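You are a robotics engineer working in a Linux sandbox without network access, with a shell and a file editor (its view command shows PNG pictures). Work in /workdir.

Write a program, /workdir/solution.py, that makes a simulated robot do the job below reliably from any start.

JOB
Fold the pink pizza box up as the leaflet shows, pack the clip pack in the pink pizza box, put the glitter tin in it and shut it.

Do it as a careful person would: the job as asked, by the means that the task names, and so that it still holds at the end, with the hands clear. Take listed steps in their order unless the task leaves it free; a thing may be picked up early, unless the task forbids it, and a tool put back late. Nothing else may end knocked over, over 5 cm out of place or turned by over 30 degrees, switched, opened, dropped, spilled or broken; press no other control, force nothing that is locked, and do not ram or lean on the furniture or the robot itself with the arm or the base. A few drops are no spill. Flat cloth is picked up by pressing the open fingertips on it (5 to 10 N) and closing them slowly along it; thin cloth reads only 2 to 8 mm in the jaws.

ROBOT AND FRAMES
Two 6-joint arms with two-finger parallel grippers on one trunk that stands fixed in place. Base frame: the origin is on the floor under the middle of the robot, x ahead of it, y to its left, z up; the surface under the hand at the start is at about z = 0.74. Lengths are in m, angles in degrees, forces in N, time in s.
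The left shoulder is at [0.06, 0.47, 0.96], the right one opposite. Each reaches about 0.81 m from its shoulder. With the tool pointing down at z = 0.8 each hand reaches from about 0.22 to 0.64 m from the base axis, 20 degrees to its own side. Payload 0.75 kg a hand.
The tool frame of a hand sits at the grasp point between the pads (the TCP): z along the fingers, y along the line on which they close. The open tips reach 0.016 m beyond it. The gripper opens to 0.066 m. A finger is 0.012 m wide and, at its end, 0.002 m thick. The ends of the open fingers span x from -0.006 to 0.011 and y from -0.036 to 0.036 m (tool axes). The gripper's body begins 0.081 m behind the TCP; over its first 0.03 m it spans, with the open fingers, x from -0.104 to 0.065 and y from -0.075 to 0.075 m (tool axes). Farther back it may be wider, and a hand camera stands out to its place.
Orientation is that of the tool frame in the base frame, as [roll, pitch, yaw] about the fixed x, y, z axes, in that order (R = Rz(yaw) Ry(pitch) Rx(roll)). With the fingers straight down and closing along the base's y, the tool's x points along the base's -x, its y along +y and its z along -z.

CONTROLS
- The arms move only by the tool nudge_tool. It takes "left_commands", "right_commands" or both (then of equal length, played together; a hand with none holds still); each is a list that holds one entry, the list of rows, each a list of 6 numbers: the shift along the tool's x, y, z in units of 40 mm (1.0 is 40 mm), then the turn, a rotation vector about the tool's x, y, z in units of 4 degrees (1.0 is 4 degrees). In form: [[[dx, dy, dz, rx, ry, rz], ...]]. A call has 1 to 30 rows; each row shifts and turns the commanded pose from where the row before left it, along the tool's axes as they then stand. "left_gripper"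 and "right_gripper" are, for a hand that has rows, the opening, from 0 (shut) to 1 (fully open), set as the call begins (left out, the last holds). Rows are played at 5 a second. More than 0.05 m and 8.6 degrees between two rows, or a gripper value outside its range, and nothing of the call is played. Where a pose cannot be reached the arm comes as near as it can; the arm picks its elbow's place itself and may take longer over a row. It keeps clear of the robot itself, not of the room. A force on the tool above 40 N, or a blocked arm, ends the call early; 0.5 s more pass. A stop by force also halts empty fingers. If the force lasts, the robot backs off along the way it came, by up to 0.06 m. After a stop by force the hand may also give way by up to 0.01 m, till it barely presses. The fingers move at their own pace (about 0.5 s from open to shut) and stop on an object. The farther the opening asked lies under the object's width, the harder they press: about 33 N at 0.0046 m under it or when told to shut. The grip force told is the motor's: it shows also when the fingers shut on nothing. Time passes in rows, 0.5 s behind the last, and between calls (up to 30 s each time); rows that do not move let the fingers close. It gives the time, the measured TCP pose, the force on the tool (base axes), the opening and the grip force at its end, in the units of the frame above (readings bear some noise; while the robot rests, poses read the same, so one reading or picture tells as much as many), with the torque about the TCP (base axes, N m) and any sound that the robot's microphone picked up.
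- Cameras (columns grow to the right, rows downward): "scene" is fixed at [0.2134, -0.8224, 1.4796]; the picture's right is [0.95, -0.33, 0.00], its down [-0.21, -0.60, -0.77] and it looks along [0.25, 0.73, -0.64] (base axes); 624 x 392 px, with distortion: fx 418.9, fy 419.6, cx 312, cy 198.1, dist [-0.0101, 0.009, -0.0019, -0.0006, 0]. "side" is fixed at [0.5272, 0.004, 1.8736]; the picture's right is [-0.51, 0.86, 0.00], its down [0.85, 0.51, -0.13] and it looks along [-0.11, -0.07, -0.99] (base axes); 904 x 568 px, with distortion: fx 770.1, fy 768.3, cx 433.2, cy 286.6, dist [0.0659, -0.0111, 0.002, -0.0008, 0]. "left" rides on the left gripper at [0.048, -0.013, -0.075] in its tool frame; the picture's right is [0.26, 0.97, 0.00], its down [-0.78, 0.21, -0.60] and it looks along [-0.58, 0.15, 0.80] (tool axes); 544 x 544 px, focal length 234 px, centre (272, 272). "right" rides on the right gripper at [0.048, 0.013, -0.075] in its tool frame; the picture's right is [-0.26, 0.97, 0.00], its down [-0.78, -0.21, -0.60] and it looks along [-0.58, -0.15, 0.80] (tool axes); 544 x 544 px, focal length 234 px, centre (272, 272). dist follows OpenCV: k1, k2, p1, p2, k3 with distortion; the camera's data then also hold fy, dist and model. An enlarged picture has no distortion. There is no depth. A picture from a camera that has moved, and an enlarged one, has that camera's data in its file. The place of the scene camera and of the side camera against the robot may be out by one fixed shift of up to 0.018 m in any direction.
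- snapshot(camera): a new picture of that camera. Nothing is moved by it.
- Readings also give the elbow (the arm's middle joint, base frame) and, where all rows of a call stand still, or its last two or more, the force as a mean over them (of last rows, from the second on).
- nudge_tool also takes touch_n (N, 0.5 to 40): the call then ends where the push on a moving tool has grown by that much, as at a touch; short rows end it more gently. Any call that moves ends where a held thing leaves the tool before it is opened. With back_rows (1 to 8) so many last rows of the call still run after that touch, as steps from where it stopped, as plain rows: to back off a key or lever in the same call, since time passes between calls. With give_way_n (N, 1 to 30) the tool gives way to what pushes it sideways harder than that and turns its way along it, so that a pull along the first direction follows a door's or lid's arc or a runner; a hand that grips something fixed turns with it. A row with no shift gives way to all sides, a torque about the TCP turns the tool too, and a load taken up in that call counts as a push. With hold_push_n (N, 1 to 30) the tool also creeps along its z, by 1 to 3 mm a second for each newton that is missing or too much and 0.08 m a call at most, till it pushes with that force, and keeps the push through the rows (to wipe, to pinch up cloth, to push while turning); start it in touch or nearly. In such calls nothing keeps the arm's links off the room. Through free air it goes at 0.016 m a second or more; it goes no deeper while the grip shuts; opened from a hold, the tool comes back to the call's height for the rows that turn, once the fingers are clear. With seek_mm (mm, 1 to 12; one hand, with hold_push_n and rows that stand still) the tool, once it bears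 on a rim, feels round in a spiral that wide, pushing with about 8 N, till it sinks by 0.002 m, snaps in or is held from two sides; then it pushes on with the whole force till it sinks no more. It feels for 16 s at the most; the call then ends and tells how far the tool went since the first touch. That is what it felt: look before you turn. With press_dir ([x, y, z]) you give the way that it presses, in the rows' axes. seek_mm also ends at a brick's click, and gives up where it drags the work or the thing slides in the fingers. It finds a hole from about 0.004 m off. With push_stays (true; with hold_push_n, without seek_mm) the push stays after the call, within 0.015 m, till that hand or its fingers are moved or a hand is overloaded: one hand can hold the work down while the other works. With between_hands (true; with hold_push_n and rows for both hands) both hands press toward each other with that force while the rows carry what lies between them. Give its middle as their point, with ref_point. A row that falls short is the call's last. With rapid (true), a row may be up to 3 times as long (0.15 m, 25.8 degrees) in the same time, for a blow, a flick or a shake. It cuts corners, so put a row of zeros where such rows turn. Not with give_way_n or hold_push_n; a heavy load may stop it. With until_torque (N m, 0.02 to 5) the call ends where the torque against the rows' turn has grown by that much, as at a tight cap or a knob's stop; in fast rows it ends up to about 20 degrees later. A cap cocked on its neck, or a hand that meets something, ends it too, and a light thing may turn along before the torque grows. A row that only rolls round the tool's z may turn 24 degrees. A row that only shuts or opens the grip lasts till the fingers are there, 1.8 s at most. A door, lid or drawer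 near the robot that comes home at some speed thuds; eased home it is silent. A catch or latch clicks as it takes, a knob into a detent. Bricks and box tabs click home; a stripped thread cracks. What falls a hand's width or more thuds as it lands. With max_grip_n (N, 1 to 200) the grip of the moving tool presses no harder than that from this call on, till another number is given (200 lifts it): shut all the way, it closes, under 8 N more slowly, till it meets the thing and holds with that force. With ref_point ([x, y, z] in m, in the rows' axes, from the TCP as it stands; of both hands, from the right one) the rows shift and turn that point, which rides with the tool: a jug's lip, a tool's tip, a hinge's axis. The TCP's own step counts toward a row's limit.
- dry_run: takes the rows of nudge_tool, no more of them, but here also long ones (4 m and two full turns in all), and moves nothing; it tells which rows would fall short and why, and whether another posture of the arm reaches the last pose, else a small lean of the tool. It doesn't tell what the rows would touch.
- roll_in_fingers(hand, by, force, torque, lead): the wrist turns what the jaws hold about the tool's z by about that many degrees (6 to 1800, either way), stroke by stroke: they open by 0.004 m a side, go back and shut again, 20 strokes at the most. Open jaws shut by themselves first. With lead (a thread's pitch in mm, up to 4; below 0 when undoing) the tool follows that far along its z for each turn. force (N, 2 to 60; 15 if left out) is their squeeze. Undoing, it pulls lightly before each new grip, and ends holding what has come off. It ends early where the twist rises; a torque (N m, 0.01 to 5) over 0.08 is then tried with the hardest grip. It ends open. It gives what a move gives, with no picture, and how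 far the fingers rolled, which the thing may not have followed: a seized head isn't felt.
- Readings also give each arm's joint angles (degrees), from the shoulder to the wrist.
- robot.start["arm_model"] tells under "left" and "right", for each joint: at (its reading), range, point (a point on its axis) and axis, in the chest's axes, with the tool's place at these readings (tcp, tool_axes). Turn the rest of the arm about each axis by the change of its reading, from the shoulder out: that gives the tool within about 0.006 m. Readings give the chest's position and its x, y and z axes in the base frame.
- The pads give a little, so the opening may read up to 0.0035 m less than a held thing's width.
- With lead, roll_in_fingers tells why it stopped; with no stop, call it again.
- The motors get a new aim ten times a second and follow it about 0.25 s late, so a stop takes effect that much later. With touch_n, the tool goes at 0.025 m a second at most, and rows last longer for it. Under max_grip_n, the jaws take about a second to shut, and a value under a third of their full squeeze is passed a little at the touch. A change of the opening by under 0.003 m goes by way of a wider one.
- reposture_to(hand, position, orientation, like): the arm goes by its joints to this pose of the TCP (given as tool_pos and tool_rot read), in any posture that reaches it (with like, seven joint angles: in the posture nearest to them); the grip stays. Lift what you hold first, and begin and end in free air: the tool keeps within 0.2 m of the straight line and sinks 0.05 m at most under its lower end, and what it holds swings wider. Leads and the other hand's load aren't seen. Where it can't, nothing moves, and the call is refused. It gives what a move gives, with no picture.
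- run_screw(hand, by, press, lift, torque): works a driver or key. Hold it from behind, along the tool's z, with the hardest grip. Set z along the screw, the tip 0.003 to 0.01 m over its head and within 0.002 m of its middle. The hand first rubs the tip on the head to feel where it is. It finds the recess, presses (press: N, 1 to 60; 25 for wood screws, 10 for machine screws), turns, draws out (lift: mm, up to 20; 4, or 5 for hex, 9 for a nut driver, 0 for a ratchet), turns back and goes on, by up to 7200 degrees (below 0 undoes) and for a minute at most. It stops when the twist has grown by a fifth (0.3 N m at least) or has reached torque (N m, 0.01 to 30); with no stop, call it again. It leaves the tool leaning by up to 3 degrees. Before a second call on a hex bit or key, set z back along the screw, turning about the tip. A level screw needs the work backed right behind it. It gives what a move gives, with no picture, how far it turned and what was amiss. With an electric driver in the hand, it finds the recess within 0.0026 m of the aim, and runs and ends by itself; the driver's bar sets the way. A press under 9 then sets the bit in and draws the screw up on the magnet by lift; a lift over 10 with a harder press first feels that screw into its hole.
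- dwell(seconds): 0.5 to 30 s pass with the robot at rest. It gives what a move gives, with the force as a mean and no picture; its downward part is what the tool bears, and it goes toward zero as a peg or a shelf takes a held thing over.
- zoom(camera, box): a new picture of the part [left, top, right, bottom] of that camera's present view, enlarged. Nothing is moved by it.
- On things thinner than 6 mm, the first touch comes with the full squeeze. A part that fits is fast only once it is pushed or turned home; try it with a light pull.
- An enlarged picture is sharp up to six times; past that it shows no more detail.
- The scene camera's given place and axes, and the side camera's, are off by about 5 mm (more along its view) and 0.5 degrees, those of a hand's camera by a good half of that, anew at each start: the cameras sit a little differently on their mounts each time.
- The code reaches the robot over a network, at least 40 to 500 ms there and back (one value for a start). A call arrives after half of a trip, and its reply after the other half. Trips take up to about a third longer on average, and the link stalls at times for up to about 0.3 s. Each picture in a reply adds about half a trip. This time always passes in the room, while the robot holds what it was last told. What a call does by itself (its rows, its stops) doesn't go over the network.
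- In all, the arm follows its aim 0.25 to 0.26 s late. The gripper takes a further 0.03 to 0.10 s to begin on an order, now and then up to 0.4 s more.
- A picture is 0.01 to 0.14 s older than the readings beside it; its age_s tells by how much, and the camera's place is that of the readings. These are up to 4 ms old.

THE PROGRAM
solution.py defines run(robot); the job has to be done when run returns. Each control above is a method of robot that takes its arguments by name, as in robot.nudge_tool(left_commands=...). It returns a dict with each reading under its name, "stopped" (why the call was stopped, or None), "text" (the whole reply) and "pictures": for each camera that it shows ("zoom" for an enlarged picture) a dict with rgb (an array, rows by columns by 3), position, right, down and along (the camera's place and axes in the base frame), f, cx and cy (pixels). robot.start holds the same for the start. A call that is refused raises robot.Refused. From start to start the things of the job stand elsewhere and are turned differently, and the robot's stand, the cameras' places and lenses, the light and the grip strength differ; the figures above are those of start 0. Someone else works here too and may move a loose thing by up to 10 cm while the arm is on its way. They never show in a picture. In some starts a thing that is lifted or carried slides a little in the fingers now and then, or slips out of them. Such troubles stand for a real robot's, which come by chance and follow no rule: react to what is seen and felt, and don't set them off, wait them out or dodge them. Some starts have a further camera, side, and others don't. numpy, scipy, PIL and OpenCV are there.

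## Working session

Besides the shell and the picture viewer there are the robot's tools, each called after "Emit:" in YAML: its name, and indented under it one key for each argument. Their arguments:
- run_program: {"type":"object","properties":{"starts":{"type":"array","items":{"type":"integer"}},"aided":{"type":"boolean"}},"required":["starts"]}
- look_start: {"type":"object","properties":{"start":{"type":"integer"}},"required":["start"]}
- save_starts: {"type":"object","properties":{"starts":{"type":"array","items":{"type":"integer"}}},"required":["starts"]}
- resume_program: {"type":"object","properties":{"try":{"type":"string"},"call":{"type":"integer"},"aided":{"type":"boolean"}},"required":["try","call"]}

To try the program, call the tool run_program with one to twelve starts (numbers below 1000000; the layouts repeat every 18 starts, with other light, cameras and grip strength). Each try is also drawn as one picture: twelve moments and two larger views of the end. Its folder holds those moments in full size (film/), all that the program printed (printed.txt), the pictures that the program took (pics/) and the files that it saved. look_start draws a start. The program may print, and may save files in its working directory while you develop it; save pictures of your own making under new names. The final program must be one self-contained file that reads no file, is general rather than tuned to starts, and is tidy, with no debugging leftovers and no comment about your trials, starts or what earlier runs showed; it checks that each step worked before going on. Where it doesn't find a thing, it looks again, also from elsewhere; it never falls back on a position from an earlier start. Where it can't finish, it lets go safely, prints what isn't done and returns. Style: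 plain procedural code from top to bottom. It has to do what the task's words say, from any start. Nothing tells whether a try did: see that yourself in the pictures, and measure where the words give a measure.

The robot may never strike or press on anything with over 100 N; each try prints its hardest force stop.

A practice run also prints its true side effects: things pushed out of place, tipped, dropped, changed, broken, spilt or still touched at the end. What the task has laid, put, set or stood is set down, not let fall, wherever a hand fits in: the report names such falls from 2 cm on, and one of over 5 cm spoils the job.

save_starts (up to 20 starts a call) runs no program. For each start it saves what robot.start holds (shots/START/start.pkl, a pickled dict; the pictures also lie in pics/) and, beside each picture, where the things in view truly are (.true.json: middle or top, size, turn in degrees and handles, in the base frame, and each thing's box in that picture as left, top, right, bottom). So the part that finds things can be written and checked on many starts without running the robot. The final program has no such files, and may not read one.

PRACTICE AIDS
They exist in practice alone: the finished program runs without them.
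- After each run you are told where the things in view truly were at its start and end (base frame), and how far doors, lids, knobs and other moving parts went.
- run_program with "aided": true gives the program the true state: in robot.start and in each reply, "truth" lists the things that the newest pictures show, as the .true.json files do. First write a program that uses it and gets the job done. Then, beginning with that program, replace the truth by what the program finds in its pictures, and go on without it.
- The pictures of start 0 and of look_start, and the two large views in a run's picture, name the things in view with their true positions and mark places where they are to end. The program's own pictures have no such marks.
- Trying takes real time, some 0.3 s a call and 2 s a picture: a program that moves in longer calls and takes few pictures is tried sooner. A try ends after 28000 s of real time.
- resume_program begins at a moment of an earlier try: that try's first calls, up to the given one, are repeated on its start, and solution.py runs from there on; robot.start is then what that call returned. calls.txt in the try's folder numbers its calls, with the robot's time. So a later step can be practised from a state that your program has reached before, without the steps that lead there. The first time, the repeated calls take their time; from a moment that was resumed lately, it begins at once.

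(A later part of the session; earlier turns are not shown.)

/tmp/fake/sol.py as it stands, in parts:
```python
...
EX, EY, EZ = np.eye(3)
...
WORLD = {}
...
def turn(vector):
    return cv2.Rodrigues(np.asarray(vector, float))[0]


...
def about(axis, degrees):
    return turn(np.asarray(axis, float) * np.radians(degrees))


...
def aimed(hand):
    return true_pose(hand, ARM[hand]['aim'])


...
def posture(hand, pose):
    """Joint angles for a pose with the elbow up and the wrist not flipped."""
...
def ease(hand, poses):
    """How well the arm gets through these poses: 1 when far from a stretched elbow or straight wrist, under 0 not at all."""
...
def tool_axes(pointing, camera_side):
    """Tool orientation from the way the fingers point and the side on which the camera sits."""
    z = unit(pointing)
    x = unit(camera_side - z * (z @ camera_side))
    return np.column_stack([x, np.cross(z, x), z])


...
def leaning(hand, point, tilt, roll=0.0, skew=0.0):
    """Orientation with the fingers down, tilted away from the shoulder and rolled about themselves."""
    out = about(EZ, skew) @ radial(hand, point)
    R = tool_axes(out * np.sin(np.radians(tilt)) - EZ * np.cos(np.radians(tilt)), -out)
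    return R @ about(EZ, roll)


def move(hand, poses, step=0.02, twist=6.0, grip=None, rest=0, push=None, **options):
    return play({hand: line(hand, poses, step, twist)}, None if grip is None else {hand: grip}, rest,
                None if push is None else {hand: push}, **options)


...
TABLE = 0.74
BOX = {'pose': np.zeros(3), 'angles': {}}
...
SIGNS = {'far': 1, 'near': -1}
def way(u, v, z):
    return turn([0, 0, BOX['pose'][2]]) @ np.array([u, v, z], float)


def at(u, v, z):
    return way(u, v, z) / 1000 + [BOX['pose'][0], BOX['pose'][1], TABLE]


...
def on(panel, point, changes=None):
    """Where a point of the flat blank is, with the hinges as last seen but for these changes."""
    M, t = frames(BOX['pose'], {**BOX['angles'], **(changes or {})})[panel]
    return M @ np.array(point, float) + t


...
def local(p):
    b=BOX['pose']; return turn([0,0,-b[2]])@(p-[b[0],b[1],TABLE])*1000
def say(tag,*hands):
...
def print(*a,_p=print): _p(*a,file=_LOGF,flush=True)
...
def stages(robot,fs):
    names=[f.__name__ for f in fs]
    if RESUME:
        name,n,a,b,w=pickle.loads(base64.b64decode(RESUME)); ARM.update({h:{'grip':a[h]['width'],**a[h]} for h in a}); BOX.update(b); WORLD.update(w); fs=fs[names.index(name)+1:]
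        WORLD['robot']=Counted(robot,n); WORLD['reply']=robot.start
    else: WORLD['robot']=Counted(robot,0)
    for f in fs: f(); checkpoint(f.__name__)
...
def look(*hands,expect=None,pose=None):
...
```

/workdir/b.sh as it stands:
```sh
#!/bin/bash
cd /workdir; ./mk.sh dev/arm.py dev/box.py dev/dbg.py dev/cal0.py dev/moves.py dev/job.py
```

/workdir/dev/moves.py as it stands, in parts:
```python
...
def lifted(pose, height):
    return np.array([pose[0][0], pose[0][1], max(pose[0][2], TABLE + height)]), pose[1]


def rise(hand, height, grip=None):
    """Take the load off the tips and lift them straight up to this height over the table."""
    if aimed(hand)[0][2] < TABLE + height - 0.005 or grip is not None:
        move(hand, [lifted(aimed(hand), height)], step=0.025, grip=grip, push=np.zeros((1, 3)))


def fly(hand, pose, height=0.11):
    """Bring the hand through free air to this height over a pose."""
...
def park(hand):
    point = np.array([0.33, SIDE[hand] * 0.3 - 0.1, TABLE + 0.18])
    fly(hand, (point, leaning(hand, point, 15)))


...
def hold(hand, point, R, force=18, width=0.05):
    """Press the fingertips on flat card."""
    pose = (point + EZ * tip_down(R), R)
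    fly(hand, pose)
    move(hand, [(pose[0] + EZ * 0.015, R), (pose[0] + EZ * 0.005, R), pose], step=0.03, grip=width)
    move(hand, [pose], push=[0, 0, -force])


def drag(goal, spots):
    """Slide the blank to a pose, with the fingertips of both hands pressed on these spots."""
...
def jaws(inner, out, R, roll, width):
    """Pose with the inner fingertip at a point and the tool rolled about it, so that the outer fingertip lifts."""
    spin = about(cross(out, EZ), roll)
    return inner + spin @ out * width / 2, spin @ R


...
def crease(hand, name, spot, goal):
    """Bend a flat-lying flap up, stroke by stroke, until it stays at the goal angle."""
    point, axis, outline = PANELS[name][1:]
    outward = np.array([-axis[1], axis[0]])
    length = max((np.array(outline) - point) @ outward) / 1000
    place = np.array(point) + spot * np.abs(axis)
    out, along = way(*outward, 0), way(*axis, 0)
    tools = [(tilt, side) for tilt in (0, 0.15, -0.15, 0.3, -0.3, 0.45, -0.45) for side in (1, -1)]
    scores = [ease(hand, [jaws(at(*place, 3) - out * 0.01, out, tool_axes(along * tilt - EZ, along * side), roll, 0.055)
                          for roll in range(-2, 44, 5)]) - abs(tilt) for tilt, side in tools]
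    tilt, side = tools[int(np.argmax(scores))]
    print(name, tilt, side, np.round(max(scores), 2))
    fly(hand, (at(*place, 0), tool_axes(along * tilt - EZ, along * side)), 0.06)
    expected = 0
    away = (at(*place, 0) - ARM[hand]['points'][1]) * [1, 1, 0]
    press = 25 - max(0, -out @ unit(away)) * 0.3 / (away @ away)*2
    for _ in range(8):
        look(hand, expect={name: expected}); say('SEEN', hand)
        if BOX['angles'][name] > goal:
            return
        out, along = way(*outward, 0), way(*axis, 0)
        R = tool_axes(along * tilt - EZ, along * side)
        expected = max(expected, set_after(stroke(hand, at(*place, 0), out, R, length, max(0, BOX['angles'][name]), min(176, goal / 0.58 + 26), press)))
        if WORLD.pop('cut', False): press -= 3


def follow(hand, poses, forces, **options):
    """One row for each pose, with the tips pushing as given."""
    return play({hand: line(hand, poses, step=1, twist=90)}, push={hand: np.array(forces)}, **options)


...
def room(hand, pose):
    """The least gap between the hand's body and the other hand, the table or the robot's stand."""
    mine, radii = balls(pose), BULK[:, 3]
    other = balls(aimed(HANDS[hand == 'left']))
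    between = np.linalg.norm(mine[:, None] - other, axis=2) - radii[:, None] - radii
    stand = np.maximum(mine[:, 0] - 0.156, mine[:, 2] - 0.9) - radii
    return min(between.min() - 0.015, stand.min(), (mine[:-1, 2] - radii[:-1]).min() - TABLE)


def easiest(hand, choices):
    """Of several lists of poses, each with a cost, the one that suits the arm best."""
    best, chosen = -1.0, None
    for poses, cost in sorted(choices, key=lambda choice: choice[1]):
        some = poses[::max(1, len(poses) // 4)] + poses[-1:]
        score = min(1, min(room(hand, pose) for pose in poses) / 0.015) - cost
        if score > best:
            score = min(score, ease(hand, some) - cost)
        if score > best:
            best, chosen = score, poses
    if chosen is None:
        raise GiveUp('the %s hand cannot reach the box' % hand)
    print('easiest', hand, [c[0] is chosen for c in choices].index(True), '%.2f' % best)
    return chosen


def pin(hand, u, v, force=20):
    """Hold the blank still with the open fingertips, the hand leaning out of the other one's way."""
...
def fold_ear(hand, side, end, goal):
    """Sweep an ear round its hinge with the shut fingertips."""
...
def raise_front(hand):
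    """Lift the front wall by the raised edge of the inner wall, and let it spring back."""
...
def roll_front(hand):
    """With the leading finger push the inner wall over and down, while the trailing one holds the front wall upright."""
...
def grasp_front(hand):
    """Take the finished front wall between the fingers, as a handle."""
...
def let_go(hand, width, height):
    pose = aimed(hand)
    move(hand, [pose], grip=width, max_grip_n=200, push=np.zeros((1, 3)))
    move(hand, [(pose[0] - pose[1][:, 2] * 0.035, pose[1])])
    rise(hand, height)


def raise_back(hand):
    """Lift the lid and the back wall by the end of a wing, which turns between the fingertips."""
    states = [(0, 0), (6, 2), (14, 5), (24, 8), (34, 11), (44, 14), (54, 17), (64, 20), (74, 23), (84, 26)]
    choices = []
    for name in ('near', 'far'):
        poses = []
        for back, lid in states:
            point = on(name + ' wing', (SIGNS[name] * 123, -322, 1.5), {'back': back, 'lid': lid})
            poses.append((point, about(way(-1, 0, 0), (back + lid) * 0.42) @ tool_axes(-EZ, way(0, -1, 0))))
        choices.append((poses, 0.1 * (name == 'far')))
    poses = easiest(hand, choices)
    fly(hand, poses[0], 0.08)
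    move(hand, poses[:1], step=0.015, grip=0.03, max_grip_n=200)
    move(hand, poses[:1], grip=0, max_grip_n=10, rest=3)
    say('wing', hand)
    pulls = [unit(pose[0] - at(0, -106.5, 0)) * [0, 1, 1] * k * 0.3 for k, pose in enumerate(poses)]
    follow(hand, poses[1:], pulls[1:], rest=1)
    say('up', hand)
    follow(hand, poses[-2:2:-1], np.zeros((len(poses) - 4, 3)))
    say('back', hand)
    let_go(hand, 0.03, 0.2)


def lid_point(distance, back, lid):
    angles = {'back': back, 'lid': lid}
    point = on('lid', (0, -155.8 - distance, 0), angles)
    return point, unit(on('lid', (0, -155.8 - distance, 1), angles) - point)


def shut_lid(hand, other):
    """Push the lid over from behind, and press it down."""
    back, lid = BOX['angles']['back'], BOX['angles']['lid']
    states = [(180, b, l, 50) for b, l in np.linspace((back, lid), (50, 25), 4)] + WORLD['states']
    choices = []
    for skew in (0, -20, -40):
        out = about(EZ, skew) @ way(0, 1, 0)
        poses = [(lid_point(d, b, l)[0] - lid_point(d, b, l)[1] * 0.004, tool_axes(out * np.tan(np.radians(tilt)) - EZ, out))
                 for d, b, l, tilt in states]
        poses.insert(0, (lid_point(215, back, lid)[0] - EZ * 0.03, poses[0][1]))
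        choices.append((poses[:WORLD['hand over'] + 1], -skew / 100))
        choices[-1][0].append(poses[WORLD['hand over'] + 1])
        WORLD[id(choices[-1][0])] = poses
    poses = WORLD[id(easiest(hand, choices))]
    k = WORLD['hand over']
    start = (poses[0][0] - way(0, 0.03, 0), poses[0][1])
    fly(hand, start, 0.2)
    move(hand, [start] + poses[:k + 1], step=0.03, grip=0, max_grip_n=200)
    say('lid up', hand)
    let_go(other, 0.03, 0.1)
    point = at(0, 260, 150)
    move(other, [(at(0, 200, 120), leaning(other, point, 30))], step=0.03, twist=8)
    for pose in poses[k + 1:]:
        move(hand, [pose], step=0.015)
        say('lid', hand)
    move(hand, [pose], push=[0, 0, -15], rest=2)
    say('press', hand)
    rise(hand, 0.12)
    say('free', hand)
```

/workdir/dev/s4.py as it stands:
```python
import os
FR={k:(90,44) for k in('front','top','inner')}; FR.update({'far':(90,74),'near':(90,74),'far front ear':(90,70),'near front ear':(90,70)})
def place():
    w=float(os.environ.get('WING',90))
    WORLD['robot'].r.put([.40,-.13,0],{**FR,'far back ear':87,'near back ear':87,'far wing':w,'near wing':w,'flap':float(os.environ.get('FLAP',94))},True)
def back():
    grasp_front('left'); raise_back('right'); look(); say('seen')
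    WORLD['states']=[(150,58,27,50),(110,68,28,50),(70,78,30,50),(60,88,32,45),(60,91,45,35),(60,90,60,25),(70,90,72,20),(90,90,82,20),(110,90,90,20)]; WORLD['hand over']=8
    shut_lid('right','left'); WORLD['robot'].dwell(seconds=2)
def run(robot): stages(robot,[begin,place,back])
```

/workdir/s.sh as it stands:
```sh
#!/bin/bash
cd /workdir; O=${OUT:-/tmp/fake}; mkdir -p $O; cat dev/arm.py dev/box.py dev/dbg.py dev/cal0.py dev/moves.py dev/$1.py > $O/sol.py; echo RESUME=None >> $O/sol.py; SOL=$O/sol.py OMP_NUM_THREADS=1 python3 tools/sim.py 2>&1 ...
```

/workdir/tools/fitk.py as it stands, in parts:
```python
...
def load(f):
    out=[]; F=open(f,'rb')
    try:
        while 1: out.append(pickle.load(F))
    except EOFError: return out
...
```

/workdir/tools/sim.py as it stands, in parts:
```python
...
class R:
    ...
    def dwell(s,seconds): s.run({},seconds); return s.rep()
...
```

View /workdir/view/maps.png

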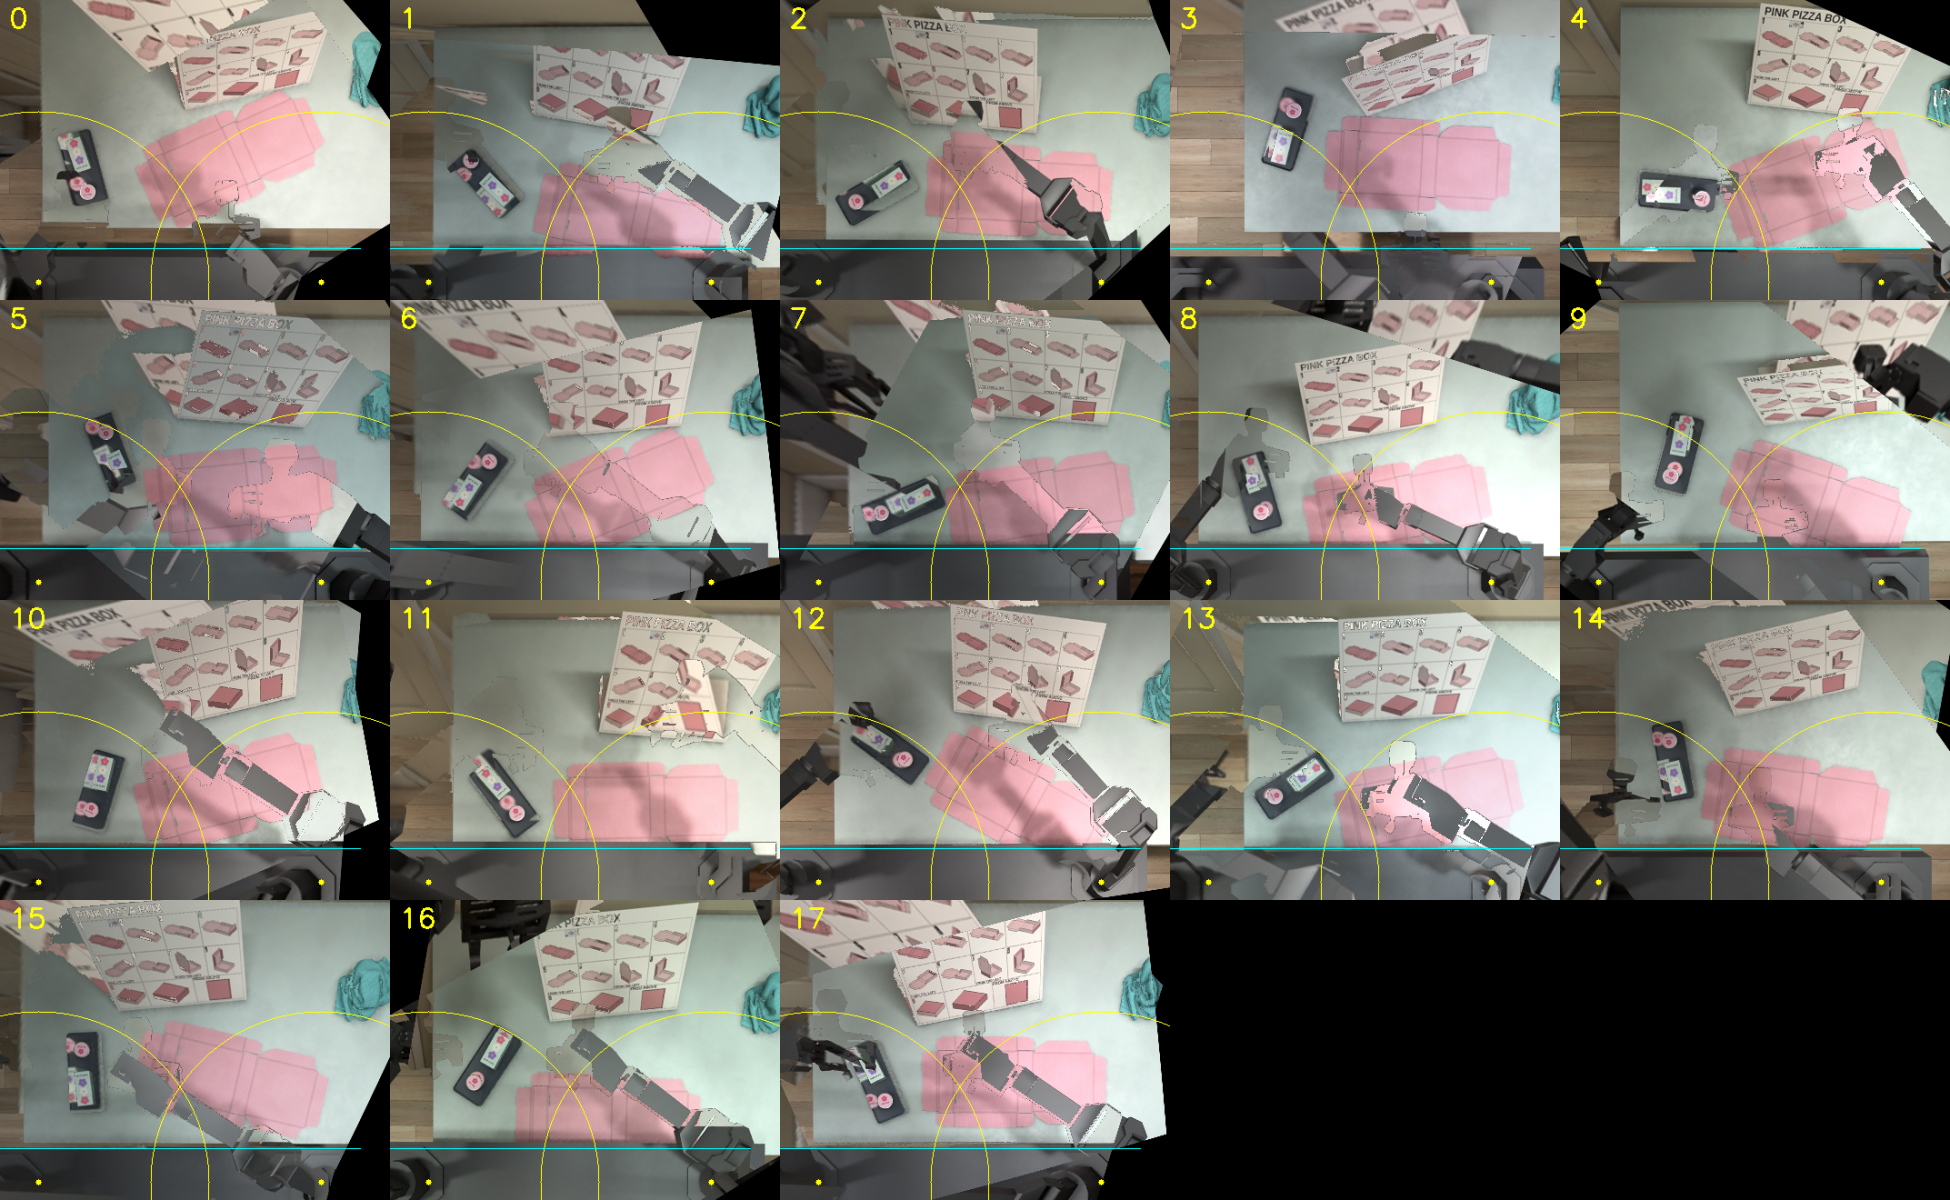

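```bash
cd /workdir && python3 - <<'E'
s=open('dev/moves.py').read()
s=s.replace("""    if chosen is None:
""","""    if chosen is None:
        for poses, cost in choices[:6]: print(np.array([room(hand, p) * 1000 for p in poses]), np.array([ease(hand, [p]) for p in poses]), [np.degrees(posture(hand, p)).round() for p in (poses[0], poses[-1]) if posture(hand, p) is not None])
""")
open('dev/moves.py','w').write(s)
E
W=300 ./s.sh s4 | tail -7; python3 -c "
import pickle;d=pickle.load(open('shots/17/start.pkl','rb'));print(d['arm_model']['right']['range'])"
```

```text
CP place 2
easiest left 2 0.85
grasp   t12 l -0,105,25 e-0,2,-5 F-17,27,12 w8.6 far=90 fbe=87 ffe=90 fw=90 flap=94 front=89 inner=90 near=90 nbe=87 nfe=90 nw=90 top=91 B400,-128,-0
[ 60.   60.   60.   60.   74.5  81.1  37.2  -4.  -29.7 -30.7] [1. 1. 1. 1. 1. 1. 1. 1. 1. 1.] [array([  5.,   8., 144.,  -0.,  28., -85.]), array([ 63.,  39.,  65., -22., 117., -30.])]
[ 79.5 107.4 143.2 170.3 150.2 113.3  77.7  48.6  33.7   4.7] [ 1.  1.  1.  1.  1.  1.  1.  1. -9. -9.] [array([  3.,  33.,  99.,  -0.,  49., -87.])]
 sim t=12 calls=6 real 3s {}
 end front=89 top=91 inner=90 flap=94 far=90 ffe=90 fbe=87 fw=90 near=90 nfe=90 nbe=87 nw=90
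[[-175.0, 175.0], [-104.0, 70.0], [0.0, 0.0], [2.0, 178.0], [-175.0, 175.0], [-105.0, 126.0], [-175.0, 175.0]]
```

```bash
cd /workdir && python3 - <<'E'
s=open('dev/moves.py').read()
s=s.replace("""    for name in ('near', 'far'):
        poses = []
        for back, lid in states:
            point = on(name + ' wing', (SIGNS[name] * 123, -322, 1.5), {'back': back, 'lid': lid})
            poses.append((point, about(way(-1, 0, 0), (back + lid) * 0.42) @ tool_axes(-EZ, way(0, -1, 0))))
        choices.append((poses, 0.1 * (name == 'far')))
""","""    for share in (0.35, 0.25, 0.15):
        poses = []
        for back, lid in states:
            point = on('near wing', (-123, -322, 1.5), {'back': back, 'lid': lid})
            poses.append((point, about(way(-1, 0, 0), (back + lid) * share) @ tool_axes(-EZ, way(0, 1, 0))))
        choices.append((poses, 0.35 - share))
""")
open('dev/moves.py','w').write(s)
E
W=200 ./s.sh s4 | tail -27
```

```text
CP begin 2
CP place 2
easiest left 2 0.85
grasp   t12 l -0,105,25 e-0,2,-5 F-17,27,12 w8.6 far=90 fbe=87 ffe=90 fw=90 flap=94 front=89 inner=90 near=90 nbe=87 nfe=90 nw=90 top=91 B400,-128,-0
easiest right 2 0.36
wing    t18 r -97,-322,28 e0,0,0 F1,0,10 w2.5  B400,-128,-0
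up      t22 r -97,-31,199 e-0,-0,1 F-9,-15,-2 w3.1 back=74 fbe=89 flap=115 lid=32 nbe=89 nw=84 B403,-125,-0
back    t25 r -96,-279,133 e1,0,1 F-1,-0,10 w2.6 back=21 fbe=87 flap=94 lid=7.5 nbe=87 nw=90 B401,-127,-0
seen    t28 back=26 lid=9.1 B401,-127,-0
easiest right 0 1.00
lid up  t35 r 2,-85,108 e2,-2,2 F-11,-7,9 w0.0 back=68 fbe=106 fw=91 lid=57 nbe=106 nw=91 B402,-126,0
lid     t43 r 2,-66,99 e2,0,2 F-11,-6,7 w-0.0 back=66 fbe=89 fw=90 nbe=89 nw=90 top=89 B402,-96,0
lid     t44 r 5,-58,90 e5,-1,5 F-11,-8,9 w-0.0 fbe=92 nbe=92 B403,-82,0
lid     t45 r 5,-43,82 e5,-1,5 F-10,-9,8 w-0.0  B403,-61,1
lid     t46 r 7,-20,75 e7,-1,7 F-8,-9,10 w0.0  B405,-33,1
lid     t47 r 12,3,70 e12,-1,14 F-11,-13,17 w-0.0  B407,-8,2
press   t49 r 11,-5,57 e11,-8,1 F2,-4,21 w-0.0 fbe=88 nbe=88 B408,-6,1
free    t50 r -1,5,122 e-1,1,2 F-2,-1,-6 w0.0 back=32 fbe=87 lid=23 nbe=87 B399,142,1
CP back 28
 sim t=52 calls=28 real 18s {}
 end front=89 top=89 inner=90 back=32 lid=23 flap=94 far=90 ffe=90 fbe=87 fw=90 near=90 nfe=90 nbe=87 nw=90
```

```bash
cd /workdir && python3 - <<'E'
s=open('dev/moves.py').read()
i=s.index('def shut_lid')
s=s[:i]+'''def shut_lid(hand, other):
    """Push the lid over from behind, near its hinge so that the back wall comes upright first, and press it down."""
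    rest = BOX['angles']['back'], BOX['angles']['lid']
    # Distance from the lid's hinge, angle of the back wall and of the lid, tilt of the tool, forward and downward force.
    states = [(185, back, lid, 50, 0, 0) for back, lid in np.linspace(rest, (55, 30), 5)] + [
        (120, 60, 28, 50, 1, 0), (60, 64, 24, 50, 2, 0), (24, 68, 20, 50, 2, 0), (24, 80, 22, 50, 2, 0),
        (24, 91, 27, 48, 3, 1), (24, 92, 42, 44, 2.5, 4), (24, 91, 56, 40, 1.5, 5), (25, 90, 70, 36, 1, 6),
        (27, 90, 82, 32, 0.5, 7), (29, 90, 90, 30, 0, 12)]
    choices = []
    for skew in (0, -20, -40):
        out = about(EZ, skew) @ way(0, 1, 0)
        poses = [(lid_point(*state[:3])[0] - lid_point(*state[:3])[1] * 0.004, tool_axes(out * np.tan(np.radians(state[3])) - EZ, out))
                 for state in states]
        under = lid_point(203, *rest)[0] + way(0, 0.012, -0.022)
        choices.append(([(under - way(0, 0.04, 0), poses[0][1]), (under, poses[0][1])] + poses[1:], -skew / 100))
    poses = easiest(hand, choices, 12)
    fly(hand, poses[0], 0.2)
    move(hand, poses[:10], step=0.03, grip=0, max_grip_n=200)
    say('lid', hand)
    forces = [way(0, state[4], -state[5]) for state in states]
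    follow(hand, poses[10:12], forces[9:11], rest=1)
    say('lid up', hand)
    let_go(other, 0.03, 0.1)
    move(other, [(at(0, 200, 120), leaning(other, at(0, 260, 150), 30))], step=0.03, twist=8)
    for pose, force in zip(poses[12:], forces[11:]):
        move(hand, [pose], step=0.004, push=force)
        say('lid', hand)
    move(hand, [pose], push=[0, 0, -20], rest=2)
    say('press', hand)
    move(hand, [lifted(pose, 0.075)], step=0.004, push=np.zeros(3))
    rise(hand, 0.12)
    say('free', hand)
'''
s=s.replace("def easiest(hand, choices):","def easiest(hand, choices, shared=None):").replace("for pose in poses) / 0.015)","for pose in poses[:shared]) / 0.015)")
open('dev/moves.py','w').write(s)
E
(WING=84 FLAP=100 OUT=/tmp/f2 ./s.sh s4 | tail -13 > /tmp/o3 &  ./s.sh s4 | tail -13; wait; cat /tmp/o3)
```

```text
seen    t28 back=26 lid=9.1 B401,-127,-0
easiest right 0 1.00
lid     t35 r 2,-117,76 e2,-2,1 F-2,-2,-5 w-0.0 back=72 fbe=89 lid=34 nbe=89 B401,-127,-0
lid up  t36 r 0,-91,72 e0,1,-0 F-1,-2,-5 w0.0 back=86 lid=48 B400,-127,-0
lid     t45 r -4,-87,65 e-4,1,-3 F-2,-1,-7 w0.0 back=40 fbe=87 lid=23 nbe=87 top=89 B394,-4,1
lid     t46 r -4,-85,60 e-4,-0,-4 F-2,-1,-6 w0.0 back=41 lid=24 B394,-4,1
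lid     t47 r -4,-82,55 e-4,-1,-5 F-11,-5,6 w-0.0 back=42 lid=25 B394,-4,1
lid     t48 r -8,-83,43 e-8,-5,-13 F-11,-6,6 w-0.0  B394,-3,1
press   t50 r -9,-84,39 e-9,-7,-17 F-0,-1,6 w0.0  B394,-3,1
free    t52 r 0,-77,121 e0,0,1 F-1,-1,-7 w0.0 back=47 lid=28 B394,-4,0
CP back 29
 sim t=54 calls=29 real 19s {'flap x leftbody0': 38, 'lid x rightbody7': 38}
 end front=89 top=89 inner=90 back=47 lid=28 flap=94 far=90 ffe=90 fbe=87 fw=90 near=90 nfe=90 nbe=87 nw=90
seen    t28 back=28 nw=84 B399,-128,-0
easiest right 0 1.00
lid     t35 r 2,-117,76 e2,-2,1 F-1,-2,-5 w-0.0 back=72 fbe=89 lid=34 nbe=89 B399,-128,-0
lid up  t36 r 0,-92,72 e0,0,0 F-1,-3,-4 w-0.0 back=87 fw=86 lid=46 nw=86 B399,-127,-0
lid     t45 r -4,-87,65 e-4,1,-3 F-2,-1,-7 w-0.0 back=40 fbe=87 fw=84 lid=21 nbe=87 nw=84 top=89 B394,0,2
lid     t46 r -4,-85,60 e-4,-0,-4 F-2,-1,-7 w-0.0 back=41 B394,0,2
lid     t47 r -4,-82,55 e-4,-1,-5 F-11,-5,6 w-0.0 back=43 lid=23 B394,0,2
lid     t48 r -8,-83,43 e-8,-5,-13 F-11,-6,6 w0.0  B394,1,1
press   t50 r -9,-84,39 e-9,-7,-17 F-0,-1,6 w-0.0  B394,1,1
free    t52 r 0,-77,121 e0,0,1 F-1,-1,-7 w-0.0 back=47 lid=27 B394,0,1
CP back 29
 sim t=54 calls=29 real 19s {'lid x rightbody7': 38}
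 end front=89 top=89 inner=90 back=47 lid=26 flap=100 far=90 ffe=90 fbe=87 fw=84 near=90 nfe=90 nbe=87 nw=84
```

```bash
cd /workdir && python3 - <<'E'
s=open('dev/moves.py').read()
i=s.index('def shut_lid')
s=s[:i]+'''def backstop(hand):
    """Stand the open fingertips on the table before the front wall, so that the box cannot slide forward."""
    point = at(0, 115, 0)
    choices = [([(point, tool_axes(way(0, -np.tan(np.radians(tilt)), -1) + way(lean, 0, 0), way(0, 1, 0)))], abs(tilt - 38) / 50 + abs(lean))
               for tilt in (30, 38, 46) for lean in (0, -0.1, 0.1)]
    hold(hand, point, easiest(hand, choices)[0][1], 10, 0.066)


def shut_lid(hand, other):
    """Push the lid over from behind, near its hinge so that the back wall comes upright first, and press it down."""
    rest = BOX['angles']['back'], BOX['angles']['lid']
    # Distance from the lid's hinge, angle of the back wall and of the lid, tilt of the tool, forward and downward force.
    states = [(185, back, lid, 50, 0, 0) for back, lid in np.linspace(rest, (55, 30), 5)] + [
        (120, 60, 28, 50, 1, 0), (60, 64, 24, 50, 2, 0), (24, 68, 20, 50, 2, 0), (24, 80, 22, 50, 2, 0),
        (24, 91, 27, 48, 3, 1), (25, 92, 42, 44, 3, 4), (30, 91, 54, 40, 3, 4), (50, 90, 62, 36, 3, 3),
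        (80, 90, 67, 32, 2, 2), (115, 90, 71, 30, 1, 1.5), (150, 90, 74, 30, 1, 1), (150, 90, 84, 30, 0, 2), (160, 90, 90, 30, 0, 10)]
    choices = []
    for skew in (0, -20, -40):
        out = about(EZ, skew) @ way(0, 1, 0)
        poses = [(lid_point(*state[:3])[0] - lid_point(*state[:3])[1] * 0.004, tool_axes(out * np.tan(np.radians(state[3])) - EZ, out))
                 for state in states]
        under = lid_point(203, *rest)[0] + way(0, 0.012, -0.022)
        choices.append(([(under - way(0, 0.04, 0), poses[0][1]), (under, poses[0][1])] + poses[1:], -skew / 100))
    poses = easiest(hand, choices, 12)
    fly(hand, poses[0], 0.2)
    move(hand, poses[:10], step=0.03, grip=0, max_grip_n=200)
    say('lid', hand)
    forces = [way(0, state[4], -state[5]) for state in states]
    for pose, force in zip(poses[10:-2], forces[9:]):
        move(hand, [pose], step=0.012, push=force)
        say('lid', hand)
    rise(other, 0.075)
    R = aimed(other)[1]
    move(other, [(at(0, 135, 72), R)], grip=0)
    move(other, [(at(0, 91, 72), R)], step=0.012)
    say('guide', other)
    move(hand, [poses[-2]], step=0.008, push=forces[-2], rest=1)
    say('in', hand)
    move(other, [(at(0, 140, 80), R)])
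    move(hand, [poses[-1]], step=0.008, push=forces[-1], rest=2)
    say('press', hand)
    move(hand, [lifted(poses[-1], 0.075)], step=0.008, push=np.zeros(3))
    rise(hand, 0.12)
    say('free', hand)


def slide(hand, goal):
    """Slide the box to a pose by the front wall, which this hand holds."""
    p, R = aimed(hand)
    spin = turn([0, 0, goal[2] - BOX['pose'][2]])
    pose = (spin @ (p - at(0, 0, 0)) + [goal[0], goal[1], TABLE], spin @ R)
    move(hand, [pose], step=0.012, push=np.zeros((1, 3)), rest=1)
    move(hand, [pose], push=[0, 0, -8])


def stow(hand, centre, yaw, width, spots):
    """Carry a flat thing from the tray into the box."""
    choices = []
    for tilt in (0, 0.15, 0.3, 0.45, 0.6):
        for turned in yaw:
            along = about(EZ, turned) @ EX
            for spot, heading in spots:
                for side in (1, -1):
                    ahead = about(EZ, heading) @ way(1, 0, 0)
                    take = (centre * [1, 1, 0] + EZ * (TABLE + 0.014), tool_axes(along * tilt - EZ, along * side))
                    put = (at(*spot, 7), tool_axes(ahead * tilt - EZ, ahead * side))
                    choices.append(([take, lifted(take, 0.09), lifted(put, 0.09), put], tilt))
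    take, over, above, put = easiest(hand, choices)
    fly(hand, take, 0.08)
    move(hand, [take], step=0.015, grip=0.066, max_grip_n=200, rest=1)
    move(hand, [take], grip=0, max_grip_n=20, rest=3)
    say('take', hand)
    move(hand, [over, above], step=0.025, twist=8)
    move(hand, [put], step=0.015, rest=1)
    say('put', hand)
    move(hand, [put], grip=0.066, max_grip_n=200)
    rise(hand, 0.1)
'''
s=s.replace("if BOX['angles'][name] > goal:","if BOX['angles'][name] + BOX['angles']['top'] * (name == 'inner') > goal:")
s=s.replace("""    length = max((np.array(outline) - point) @ outward) / 1000
""","""    length = max((np.array(outline) - point) @ outward) / 1000 - 0.003 * (name == 'inner')
""")
s=s.replace("R, length, max(0, BOX['angles'][name]),","R, length, max(0, BOX['angles'][name] + BOX['angles']['top'] * (name == 'inner')),")
open('dev/moves.py','w').write(s)
E
cat > dev/job.py <<'E'
def shift(goal):
    drag(np.array(goal), {'left': (-30, 80), 'right': (0, -200)})
    look('left', 'right', pose=goal); say('drag')
def place(): shift([.355,-.13,0])
def far_side(): pin('left',0,70); crease('right','far',-60,69)
def near_side(): shift([.395,-.13,0]); pin('left',0,70); crease('right','near',-60,69)
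def front_ears():
    shift([.355,-.13,0]); park('left'); pin('right',0,-40)
    for s in('far','near'): fold_ear('left',s,1,135); look('left',expect={s+' front ear':70}); say('seen','left')
def front_up():
    park('left'); crease('right','inner',0,12); pin('right',0,-40); look('right')
    raise_front('left'); look('left',expect={'front':44,'top':20,'inner':20}); say('seen','left')
def front_roll():
    roll_front('left'); park('right'); look('left',expect={'front':90,'top':90,'inner':90,'far':90,'near':90,'far front ear':90,'near front ear':90}); say('seen','left')
def back_ears():
    grasp_front('left')
    for s in('far','near'): fold_ear('right',s,-1,165); look('right',expect={s+' back ear':87}); say('seen','right')
def wings():
    crease('right','far wing',-270,84); crease('right','flap',0,72)
    slide('left',[.405,-.12,0]); look('right',pose=[.405,-.12,0]); crease('right','near wing',-270,84)
def back_up():
    raise_back('right'); look('right','left',expect={'back':26,'lid':9}); say('seen','right')
def goods():
    slide('left',[.39,-.09,0]); let_go('left',.03,.15); look('left',pose=[.39,-.09,0])
    T={t['name']:t for t in WORLD['things']}; c=T['clip pack']
    stow('left',np.array(c['centre']),[c['yaw']+90,c['yaw']-90],.05,[((42,15),-90),((-42,15),-90)])
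    stow('left',np.array(T['glitter tin']['centre']),range(-135,90,45),.053,[((-42*np.sign(local(aimed('left')[0])[0]),35),-60)])
def shut():
    look('left','right'); backstop('left'); shut_lid('right','left'); look('left','right'); say('seen'); WORLD['robot'].dwell(seconds=3); look('left','right'); say('end')
def run(robot):
    WORLD.setdefault('things',robot.start.get('truth'))
    stages(robot,[begin,place,far_side,near_side,front_ears,front_up,front_roll,back_ears,wings,back_up,goods,shut])
E
python3 - <<'E'
s=open('/workdir/dev/s4.py').read()
i=s.index("    WORLD['states']")
s=s[:i]+"""    let_go('left',.03,.15); WORLD['robot'].r.m.body('base').mass+=.06; look(); backstop('left')
    shut_lid('right','left'); WORLD['robot'].dwell(seconds=2)
def run(robot): stages(robot,[begin,place,back])
"""
open('/workdir/dev/s4.py','w').write(s)
E
(WING=85 FLAP=78 OUT=/tmp/f2 ./s.sh s4 | tail -20 > /tmp/o3 &  ./b.sh ; wait; cat /tmp/o3); grep -A3 '"clip pack"' shots/17/pics/000_side.true.json | head -0; python3 -c "
import json;print([t for t in json.load(open('/workdir/shots/17/pics/000_side.true.json'))['things'] if 'pink' not in t['name']])"
```

```text
Traceback (most recent call last):
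  File "/workdir/tools/fake.py", line 64, in <module>
    r=R(); S['run'](r); print('fake ok t=%.0f calls=%d'%(r.t,r.calls))
           ~~~~~~~~^^^
  File "solution.py", line 945, in run
    stages(robot,[begin,place,far_side,near_side,front_ears,front_up,front_roll,back_ears,wings,back_up,goods,shut])
    ~~~~~~^^^^^^^^^^^^^^^^^^^^^^^^^^^^^^^^^^^^^^^^^^^^^^^^^^^^^^^^^^^^^^^^^^^^^^^^^^^^^^^^^^^^^^^^^^^^^^^^^^^^^^^^^^
  File "solution.py", line 405, in stages
    for f in fs: f(); checkpoint(f.__name__)
                 ~^^
  File "solution.py", line 922, in front_ears
    for s in('far','near'): fold_ear('left',s,1,135); look('left',expect={s+' front ear':70}); say('seen','left')
                            ~~~~~~~~^^^^^^^^^^^^^^^^
  File "solution.py", line 722, in fold_ear
    poses = easiest(hand, choices)
  File "solution.py", line 694, in easiest
    raise GiveUp('the %s hand cannot reach the box' % hand)
GiveUp: the left hand cannot reach the box
  stroke:602>crease>far_side hands 2
  stroke:610>crease>far_side hands 2
  stroke:612>crease>far_side hands 4
  stroke:614>crease>far_side hands 9
up      t22 r -100,-29,199 e-1,2,2 F-9,-14,-2 w0.0 back=22 lid=-1.2 B402,-126,-0
back    t25 r -99,-279,132 e0,-0,1 F-1,0,9 w-0.0 back=20 lid=-2.9 B402,-126,-0
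seen    t28  B402,-126,-0
easiest left 3 1.00
easiest right 0 1.00
lid     t45 r 2,-117,76 e2,-2,1 F-2,-3,-5 w-0.0 back=70 fbe=89 lid=32 nbe=89 top=89 B402,-122,-0
lid     t46 r -1,-97,76 e-1,2,1 F-2,-3,-6 w0.0 back=85 lid=35 B400,-122,-1
lid     t47 r -2,-89,72 e-2,2,-0 F-2,-3,-5 w0.0 back=87 lid=45 B400,-123,-1
lid     t48 r -2,-84,71 e-2,1,-1 F-2,-4,-5 w0.0 back=90 fbe=90 fw=87 lid=47 nbe=90 nw=87 B400,-123,-1
lid     t49 r -1,-64,79 e-1,1,-1 F-2,-4,-5 w0.0 lid=56 B402,-122,-0
lid     t50 r -2,-34,85 e-2,1,-2 F-11,-8,5 w0.0 lid=65 B402,-122,-0
lid     t52 r -1,0,91 e-1,-0,-2 F-12,-9,3 w-0.0 lid=70 B402,-122,-0
lid     t53 r -2,37,95 e-2,1,-2 F-12,-10,3 w-0.0 lid=73 B402,-122,-0
guide   t57 l 1,96,63 e1,5,-9 F-13,16,1 w0.0 back=87 flap=104 lid=77 B403,-122,-1
in      t59 r 4,39,72 e4,-4,0 F-10,-11,10 w0.0 flap=92 lid=85 B407,-125,-1
press   t62 r -1,48,50 e-1,-5,-6 F-11,-12,16 w-0.0 back=90 fbe=92 flap=89 lid=91 nbe=92 B403,-120,-1
free    t64 r 0,54,123 e0,1,3 F-2,-2,-6 w-0.0 back=88 fbe=90 flap=91 lid=88 nbe=90 B403,-120,-1
CP back 38
 sim t=66 calls=38 real 25s {}
 end front=89 top=89 inner=90 back=88 lid=87 flap=91 far=90 ffe=90 fbe=90 fw=88 near=90 nfe=90 nbe=90 nw=88
[{'name': 'clip pack', 'centre': [0.44, 0.299, 0.754], 'size': [0.05, 0.11, 0.02], 'yaw': -63.0, 'tilt': 0, 'foot_top_z': [0.744, 0.764], 'box': [193, 176, 242, 251]}, {'name': 'glitter tin', 'centre': [0.325, 0.251, 0.754], 'size': [0.053, 0.053, 0.021], 'yaw': -77.0, 'tilt': 0, 'foot_top_z': [0.744, 0.765], 'box': [201, 274, 243, 314]}, {'name': 'goods tray', 'centre': [0.39, 0.278, 0.745], 'size': [0.11, 0.26, 0.01], 'yaw': -67.0, 'tilt': 0, 'foot_top_z': [0.74, 0.75], 'box': [177, 159, 267, 342]}]
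```

```bash
cd /workdir && python3 - <<'E'
s=open('dev/moves.py').read()
i=s.index("    tools = [(tilt, side) for tilt in (0, 0.15"); j=s.index("    fly(hand, (at(*place, 0), tool_axes(along * tilt")
s=s[:i]+"""    tools = [(tilt, side) for tilt in (0, 0.15, -0.15, 0.3, -0.3, 0.45, -0.45) for side in (1, -1)]
    choices = [([jaws(at(*place, 3) - out * 0.01, out, tool_axes(along * tilt - EZ, along * side), roll, 0.055)
                 for roll in range(-2, 44, 5)], abs(tilt)) for tilt, side in tools]
    best = easiest(hand, choices)
    tilt, side = tools[[poses is best for poses, _ in choices].index(True)]
"""+s[j:]
s=s.replace("(mine[:-1, 2] - radii[:-1]).min() - TABLE)","(mine[:-1, 2] - radii[:-1]).min() - TABLE + 0.01)")
open('dev/moves.py','w').write(s)
E
./b.sh; tail -12 /tmp/fake/log.txt | cut -c1-250
```

```text
Traceback (most recent call last):
  File "/workdir/tools/fake.py", line 64, in <module>
    r=R(); S['run'](r); print('fake ok t=%.0f calls=%d'%(r.t,r.calls))
           ~~~~~~~~^^^
  File "solution.py", line 945, in run
    stages(robot,[begin,place,far_side,near_side,front_ears,front_up,front_roll,back_ears,wings,back_up,goods,shut])
    ~~~~~~^^^^^^^^^^^^^^^^^^^^^^^^^^^^^^^^^^^^^^^^^^^^^^^^^^^^^^^^^^^^^^^^^^^^^^^^^^^^^^^^^^^^^^^^^^^^^^^^^^^^^^^^^^
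  File "solution.py", line 405, in stages
    for f in fs: f(); checkpoint(f.__name__)
                 ~^^
  File "solution.py", line 918, in far_side
    def far_side(): pin('left',0,70); crease('right','far',-60,69)
                                      ~~~~~~^^^^^^^^^^^^^^^^^^^^^^
  File "solution.py", line 629, in crease
    best = easiest(hand, choices)
  File "solution.py", line 694, in easiest
    raise GiveUp('the %s hand cannot reach the box' % hand)
GiveUp: the right hand cannot reach the box
CP begin 2
drag    t15  B391,-77,-1 
CP place 10
easiest left 5 1.00
[ 45.7  38.   26.7  15.9   5.7  -3.5 -11.1 -16.6 -19.3 -18.8] [1. 1. 1. 1. 1. 1. 1. 1. 1. 1.] [array([ 34.,  46.,  77.,   1.,  58., -57.]), array([ 47.,  35., 112., -89.,  30.,  37.])]
[64.  66.3 61.1 51.  42.2 35.3 30.4 28.  28.1 30.8] [ 1.   1.   1.   1.   1.   0.8 -0.1 -9.   0.8  1. ] [array([ 33.,  46.,  78.,   1.,  57., 123.]), array([  47.,   35.,  113.,  -90.,   30., -142.])]
[ 26.7  21.   15.7  11.    7.    3.8  -2.6  -8.8 -13.3 -15.6] [1. 1. 1. 1. 1. 1. 1. 1. 1. 1.] [array([ 37.,  50.,  71.,  -6.,  66., -51.]), array([ 50.,  38., 106., -74.,  40.,  25.])]
[63.  50.2 37.3 25.3 14.6  5.9 -0.4 -3.7 -3.6 -0.1] [ 1.   1.   1.   1.   1.   0.5 -0.2 -9.   0.2  0.9] [array([ 36.,  49.,  72.,  -6.,  66., 129.]), array([  50.,   37.,  107.,  -75.,   39., -154.])]
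[ 51.1  38.8  26.7  15.1   4.3  -5.5 -13.4 -19.  -21.2 -19.9] [ 1.   1.   1.   1.   1.   1.   0.8  0.7  1.  -9. ] [array([ 31.,  44.,  83.,  11.,  51., -66.])]
[63.  65.3 67.  67.9 65.4 60.5 56.4 52.9 45.5 37.6] [ 1.   1.   1.   1.   1.   1.   0.1  0.4  0.9 -9. ] [array([ 30.,  43.,  84.,  11.,  50., 114.])]
```

```bash
cd /workdir && sed -i "s/pin('left',0,70)/pin('left',0,135)/g" dev/job.py && ./b.sh; tail -8 /tmp/fake/log.txt | cut -c1-250
```

```text
Traceback (most recent call last):
  File "/workdir/tools/fake.py", line 64, in <module>
    r=R(); S['run'](r); print('fake ok t=%.0f calls=%d'%(r.t,r.calls))
           ~~~~~~~~^^^
  File "solution.py", line 945, in run
    stages(robot,[begin,place,far_side,near_side,front_ears,front_up,front_roll,back_ears,wings,back_up,goods,shut])
    ~~~~~~^^^^^^^^^^^^^^^^^^^^^^^^^^^^^^^^^^^^^^^^^^^^^^^^^^^^^^^^^^^^^^^^^^^^^^^^^^^^^^^^^^^^^^^^^^^^^^^^^^^^^^^^^^
  File "solution.py", line 405, in stages
    for f in fs: f(); checkpoint(f.__name__)
                 ~^^
  File "solution.py", line 922, in front_ears
    for s in('far','near'): fold_ear('left',s,1,135); look('left',expect={s+' front ear':70}); say('seen','left')
                            ~~~~~~~~^^^^^^^^^^^^^^^^
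  File "solution.py", line 722, in fold_ear
    poses = easiest(hand, choices)
  File "solution.py", line 694, in easiest
    raise GiveUp('the %s hand cannot reach the box' % hand)
GiveUp: the left hand cannot reach the box
ffe     t214 l 111,83,29 e0,0,0 F1,0,-0 w0.0  B391,-77,-1 
seen    t215 l 115,120,90 e0,0,0 F1,0,-0 w0.0  B391,-77,-1 
[-37.7 -32.2 -27.  -19.2 -10.4  -2.2   4.    8.3   7.8   1.3  -3.9  -6.6] [1. 1. 1. 1. 1. 1. 1. 1. 1. 1. 1. 1.] [array([73., 44., 82.,  0., 55.,  4.]), array([69., 50., 63.,  0., 67.,  0.])]
[-53.1 -46.  -38.5 -29.4 -22.8 -17.1 -11.4  -6.5  -2.9  -0.8  -0.6  -2.6] [1. 1. 1. 1. 1. 1. 1. 1. 1. 1. 1. 1.] [array([ 74.,  43.,  82.,  -0.,  54., -55.]), array([ 70.,  50.,  62.,  -0.,  67., -59.])]
[-28.9 -18.5 -11.6  -5.4   2.4  10.2  16.9  22.   24.9  26.1  26.5  25.8] [1. 1. 1. 1. 1. 1. 1. 1. 1. 1. 1. 1.] [array([74., 43., 82.,  0., 54., 65.]), array([69., 50., 63.,  0., 67., 60.])]
[-54.3 -46.  -40.8 -35.8 -31.3 -27.6 -24.8 -23.2 -22.7 -23.5 -25.5 -28.6] [1. 1. 1. 1. 1. 1. 1. 1. 1. 1. 1. 1.] [array([  74.,   43.,   83.,   -0.,   54., -115.]), array([  69.,   50.,   64.,   -0.,   66., -119.])]
[-32.5 -24.8 -16.1  -5.8   1.5   7.5  13.1  17.7  20.8  22.2  21.6  18.8] [1. 1. 1. 1. 1. 1. 1. 1. 1. 1. 1. 1.] [array([ 74.,  43.,  83.,   0.,  54., 125.]), array([ 70.,  50.,  63.,   0.,  67., 121.])]
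[-21.1 -14.3  -6.    4.   10.1  16.8  23.1  23.7  14.2   4.3  -5.4 -13.1] [1. 1. 1. 1. 1. 1. 1. 1. 1. 1. 1. 1.] [array([74., 44., 82.,  0., 55., 40.]), array([69., 51., 62.,  0., 67., 36.])]
```

```bash
cd /workdir && python3 - <<'E'
s=open('dev/job.py').read()
s=s.replace("""    shift([.355,-.13,0]); park('left'); pin('right',0,-40)
    for s in('far','near'): fold_ear('left',s,1,135); look('left',expect={s+' front ear':70}); say('seen','left')
""","""    for s in('near','far'):
        if s=='far': shift([.355,-.13,0])
        park('left'); pin('right',0,-40); fold_ear('left',s,1,135); look('left',expect={s+' front ear':70}); say('seen','left')
""")
s=s.replace("""    for s in('far','near'): fold_ear('right',s,-1,165); look('right',expect={s+' back ear':87}); say('seen','right')
""","""    for s in('far','near'):
        if s=='near': glide(.40)
        fold_ear('right',s,-1,165); look('right',expect={s+' back ear':87}); say('seen','right')
""")
s=s.replace("""    crease('right','far wing',-270,84); crease('right','flap',0,72)
    slide('left',[.405,-.12,0]); look('right',pose=[.405,-.12,0]); crease('right','near wing',-270,84)
""","""    crease('right','near wing',-270,83); crease('right','flap',0,72)
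    glide(.36); crease('right','far wing',-270,83); glide(.40)
""")
s=s.replace("def place()","def glide(x): slide('left',[x,-.12,0]); look('right',pose=[x,-.12,0]); say('glide')\ndef place()")
open('dev/job.py','w').write(s)
E
./b.sh; grep easiest /tmp/fake/log.txt | cut -c8- | tr '\n' ';'; tail -4 /tmp/fake/log.txt | cut -c1-250
```

```text
fake ok t=609 calls=437
  hold:524>drag>shift>front_ears hands 21
  hold:524>drag>shift>front_ears left card 8
  hold:525>drag>shift>front_ears left card 8
  hold:525>drag>shift>front_ears hands 21
  drag:543>shift>front_ears left card 6
  stroke:602>crease>front_up right card 6
  stroke:610>crease>front_up right card 8
  raise_front:753>front_up left table 23
  raise_front:755>front_up left table 23
  roll_front:778>front_roll left card 5
  roll_front:780>front_roll left card 6
  roll_front:780>front_roll hands 17
  roll_front:782>front_roll hands 20
  roll_front:784>front_roll hands 29
  rise:498>roll_front>front_roll hands 21
  rise:498>fly>park>front_roll hands 21
  shut_lid:862>shut right card 1
  shut_lid:866>shut right card 1
  shut_lid:871>shut hands 28
  shut_lid:873>shut hands 30
 left 5 1.00; right 0 1.00; left 5 1.00; right 0 1.00; right 4 1.00; left 7 1.00; right 4 1.00; left 45 0.60; right 10 -0.26; right 4 1.00; left 0 1.00; left 2 -0.04; left 0 1.00; right 1 1.00; right 1 1.00; right 0 1.00; right 0 1.00; right 2 0.85; right 1 0.90; left 14 0.84; left 21 0.70; left 3 1.00; right 0 1.00;free    t606 r -0,53,120 e0,0,0 F-1,-0,0 w0.0  B391,-77,-1 
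seen    t606  B391,-77,-1 
end     t606  B391,-77,-1 
CP shut 437
```

```bash
cd /workdir && sed -i "s/'left': (-30, 80)/'left': (15, 135)/" dev/job.py && NOFAKE=1 ./b.sh
```

```text
(no output)
```

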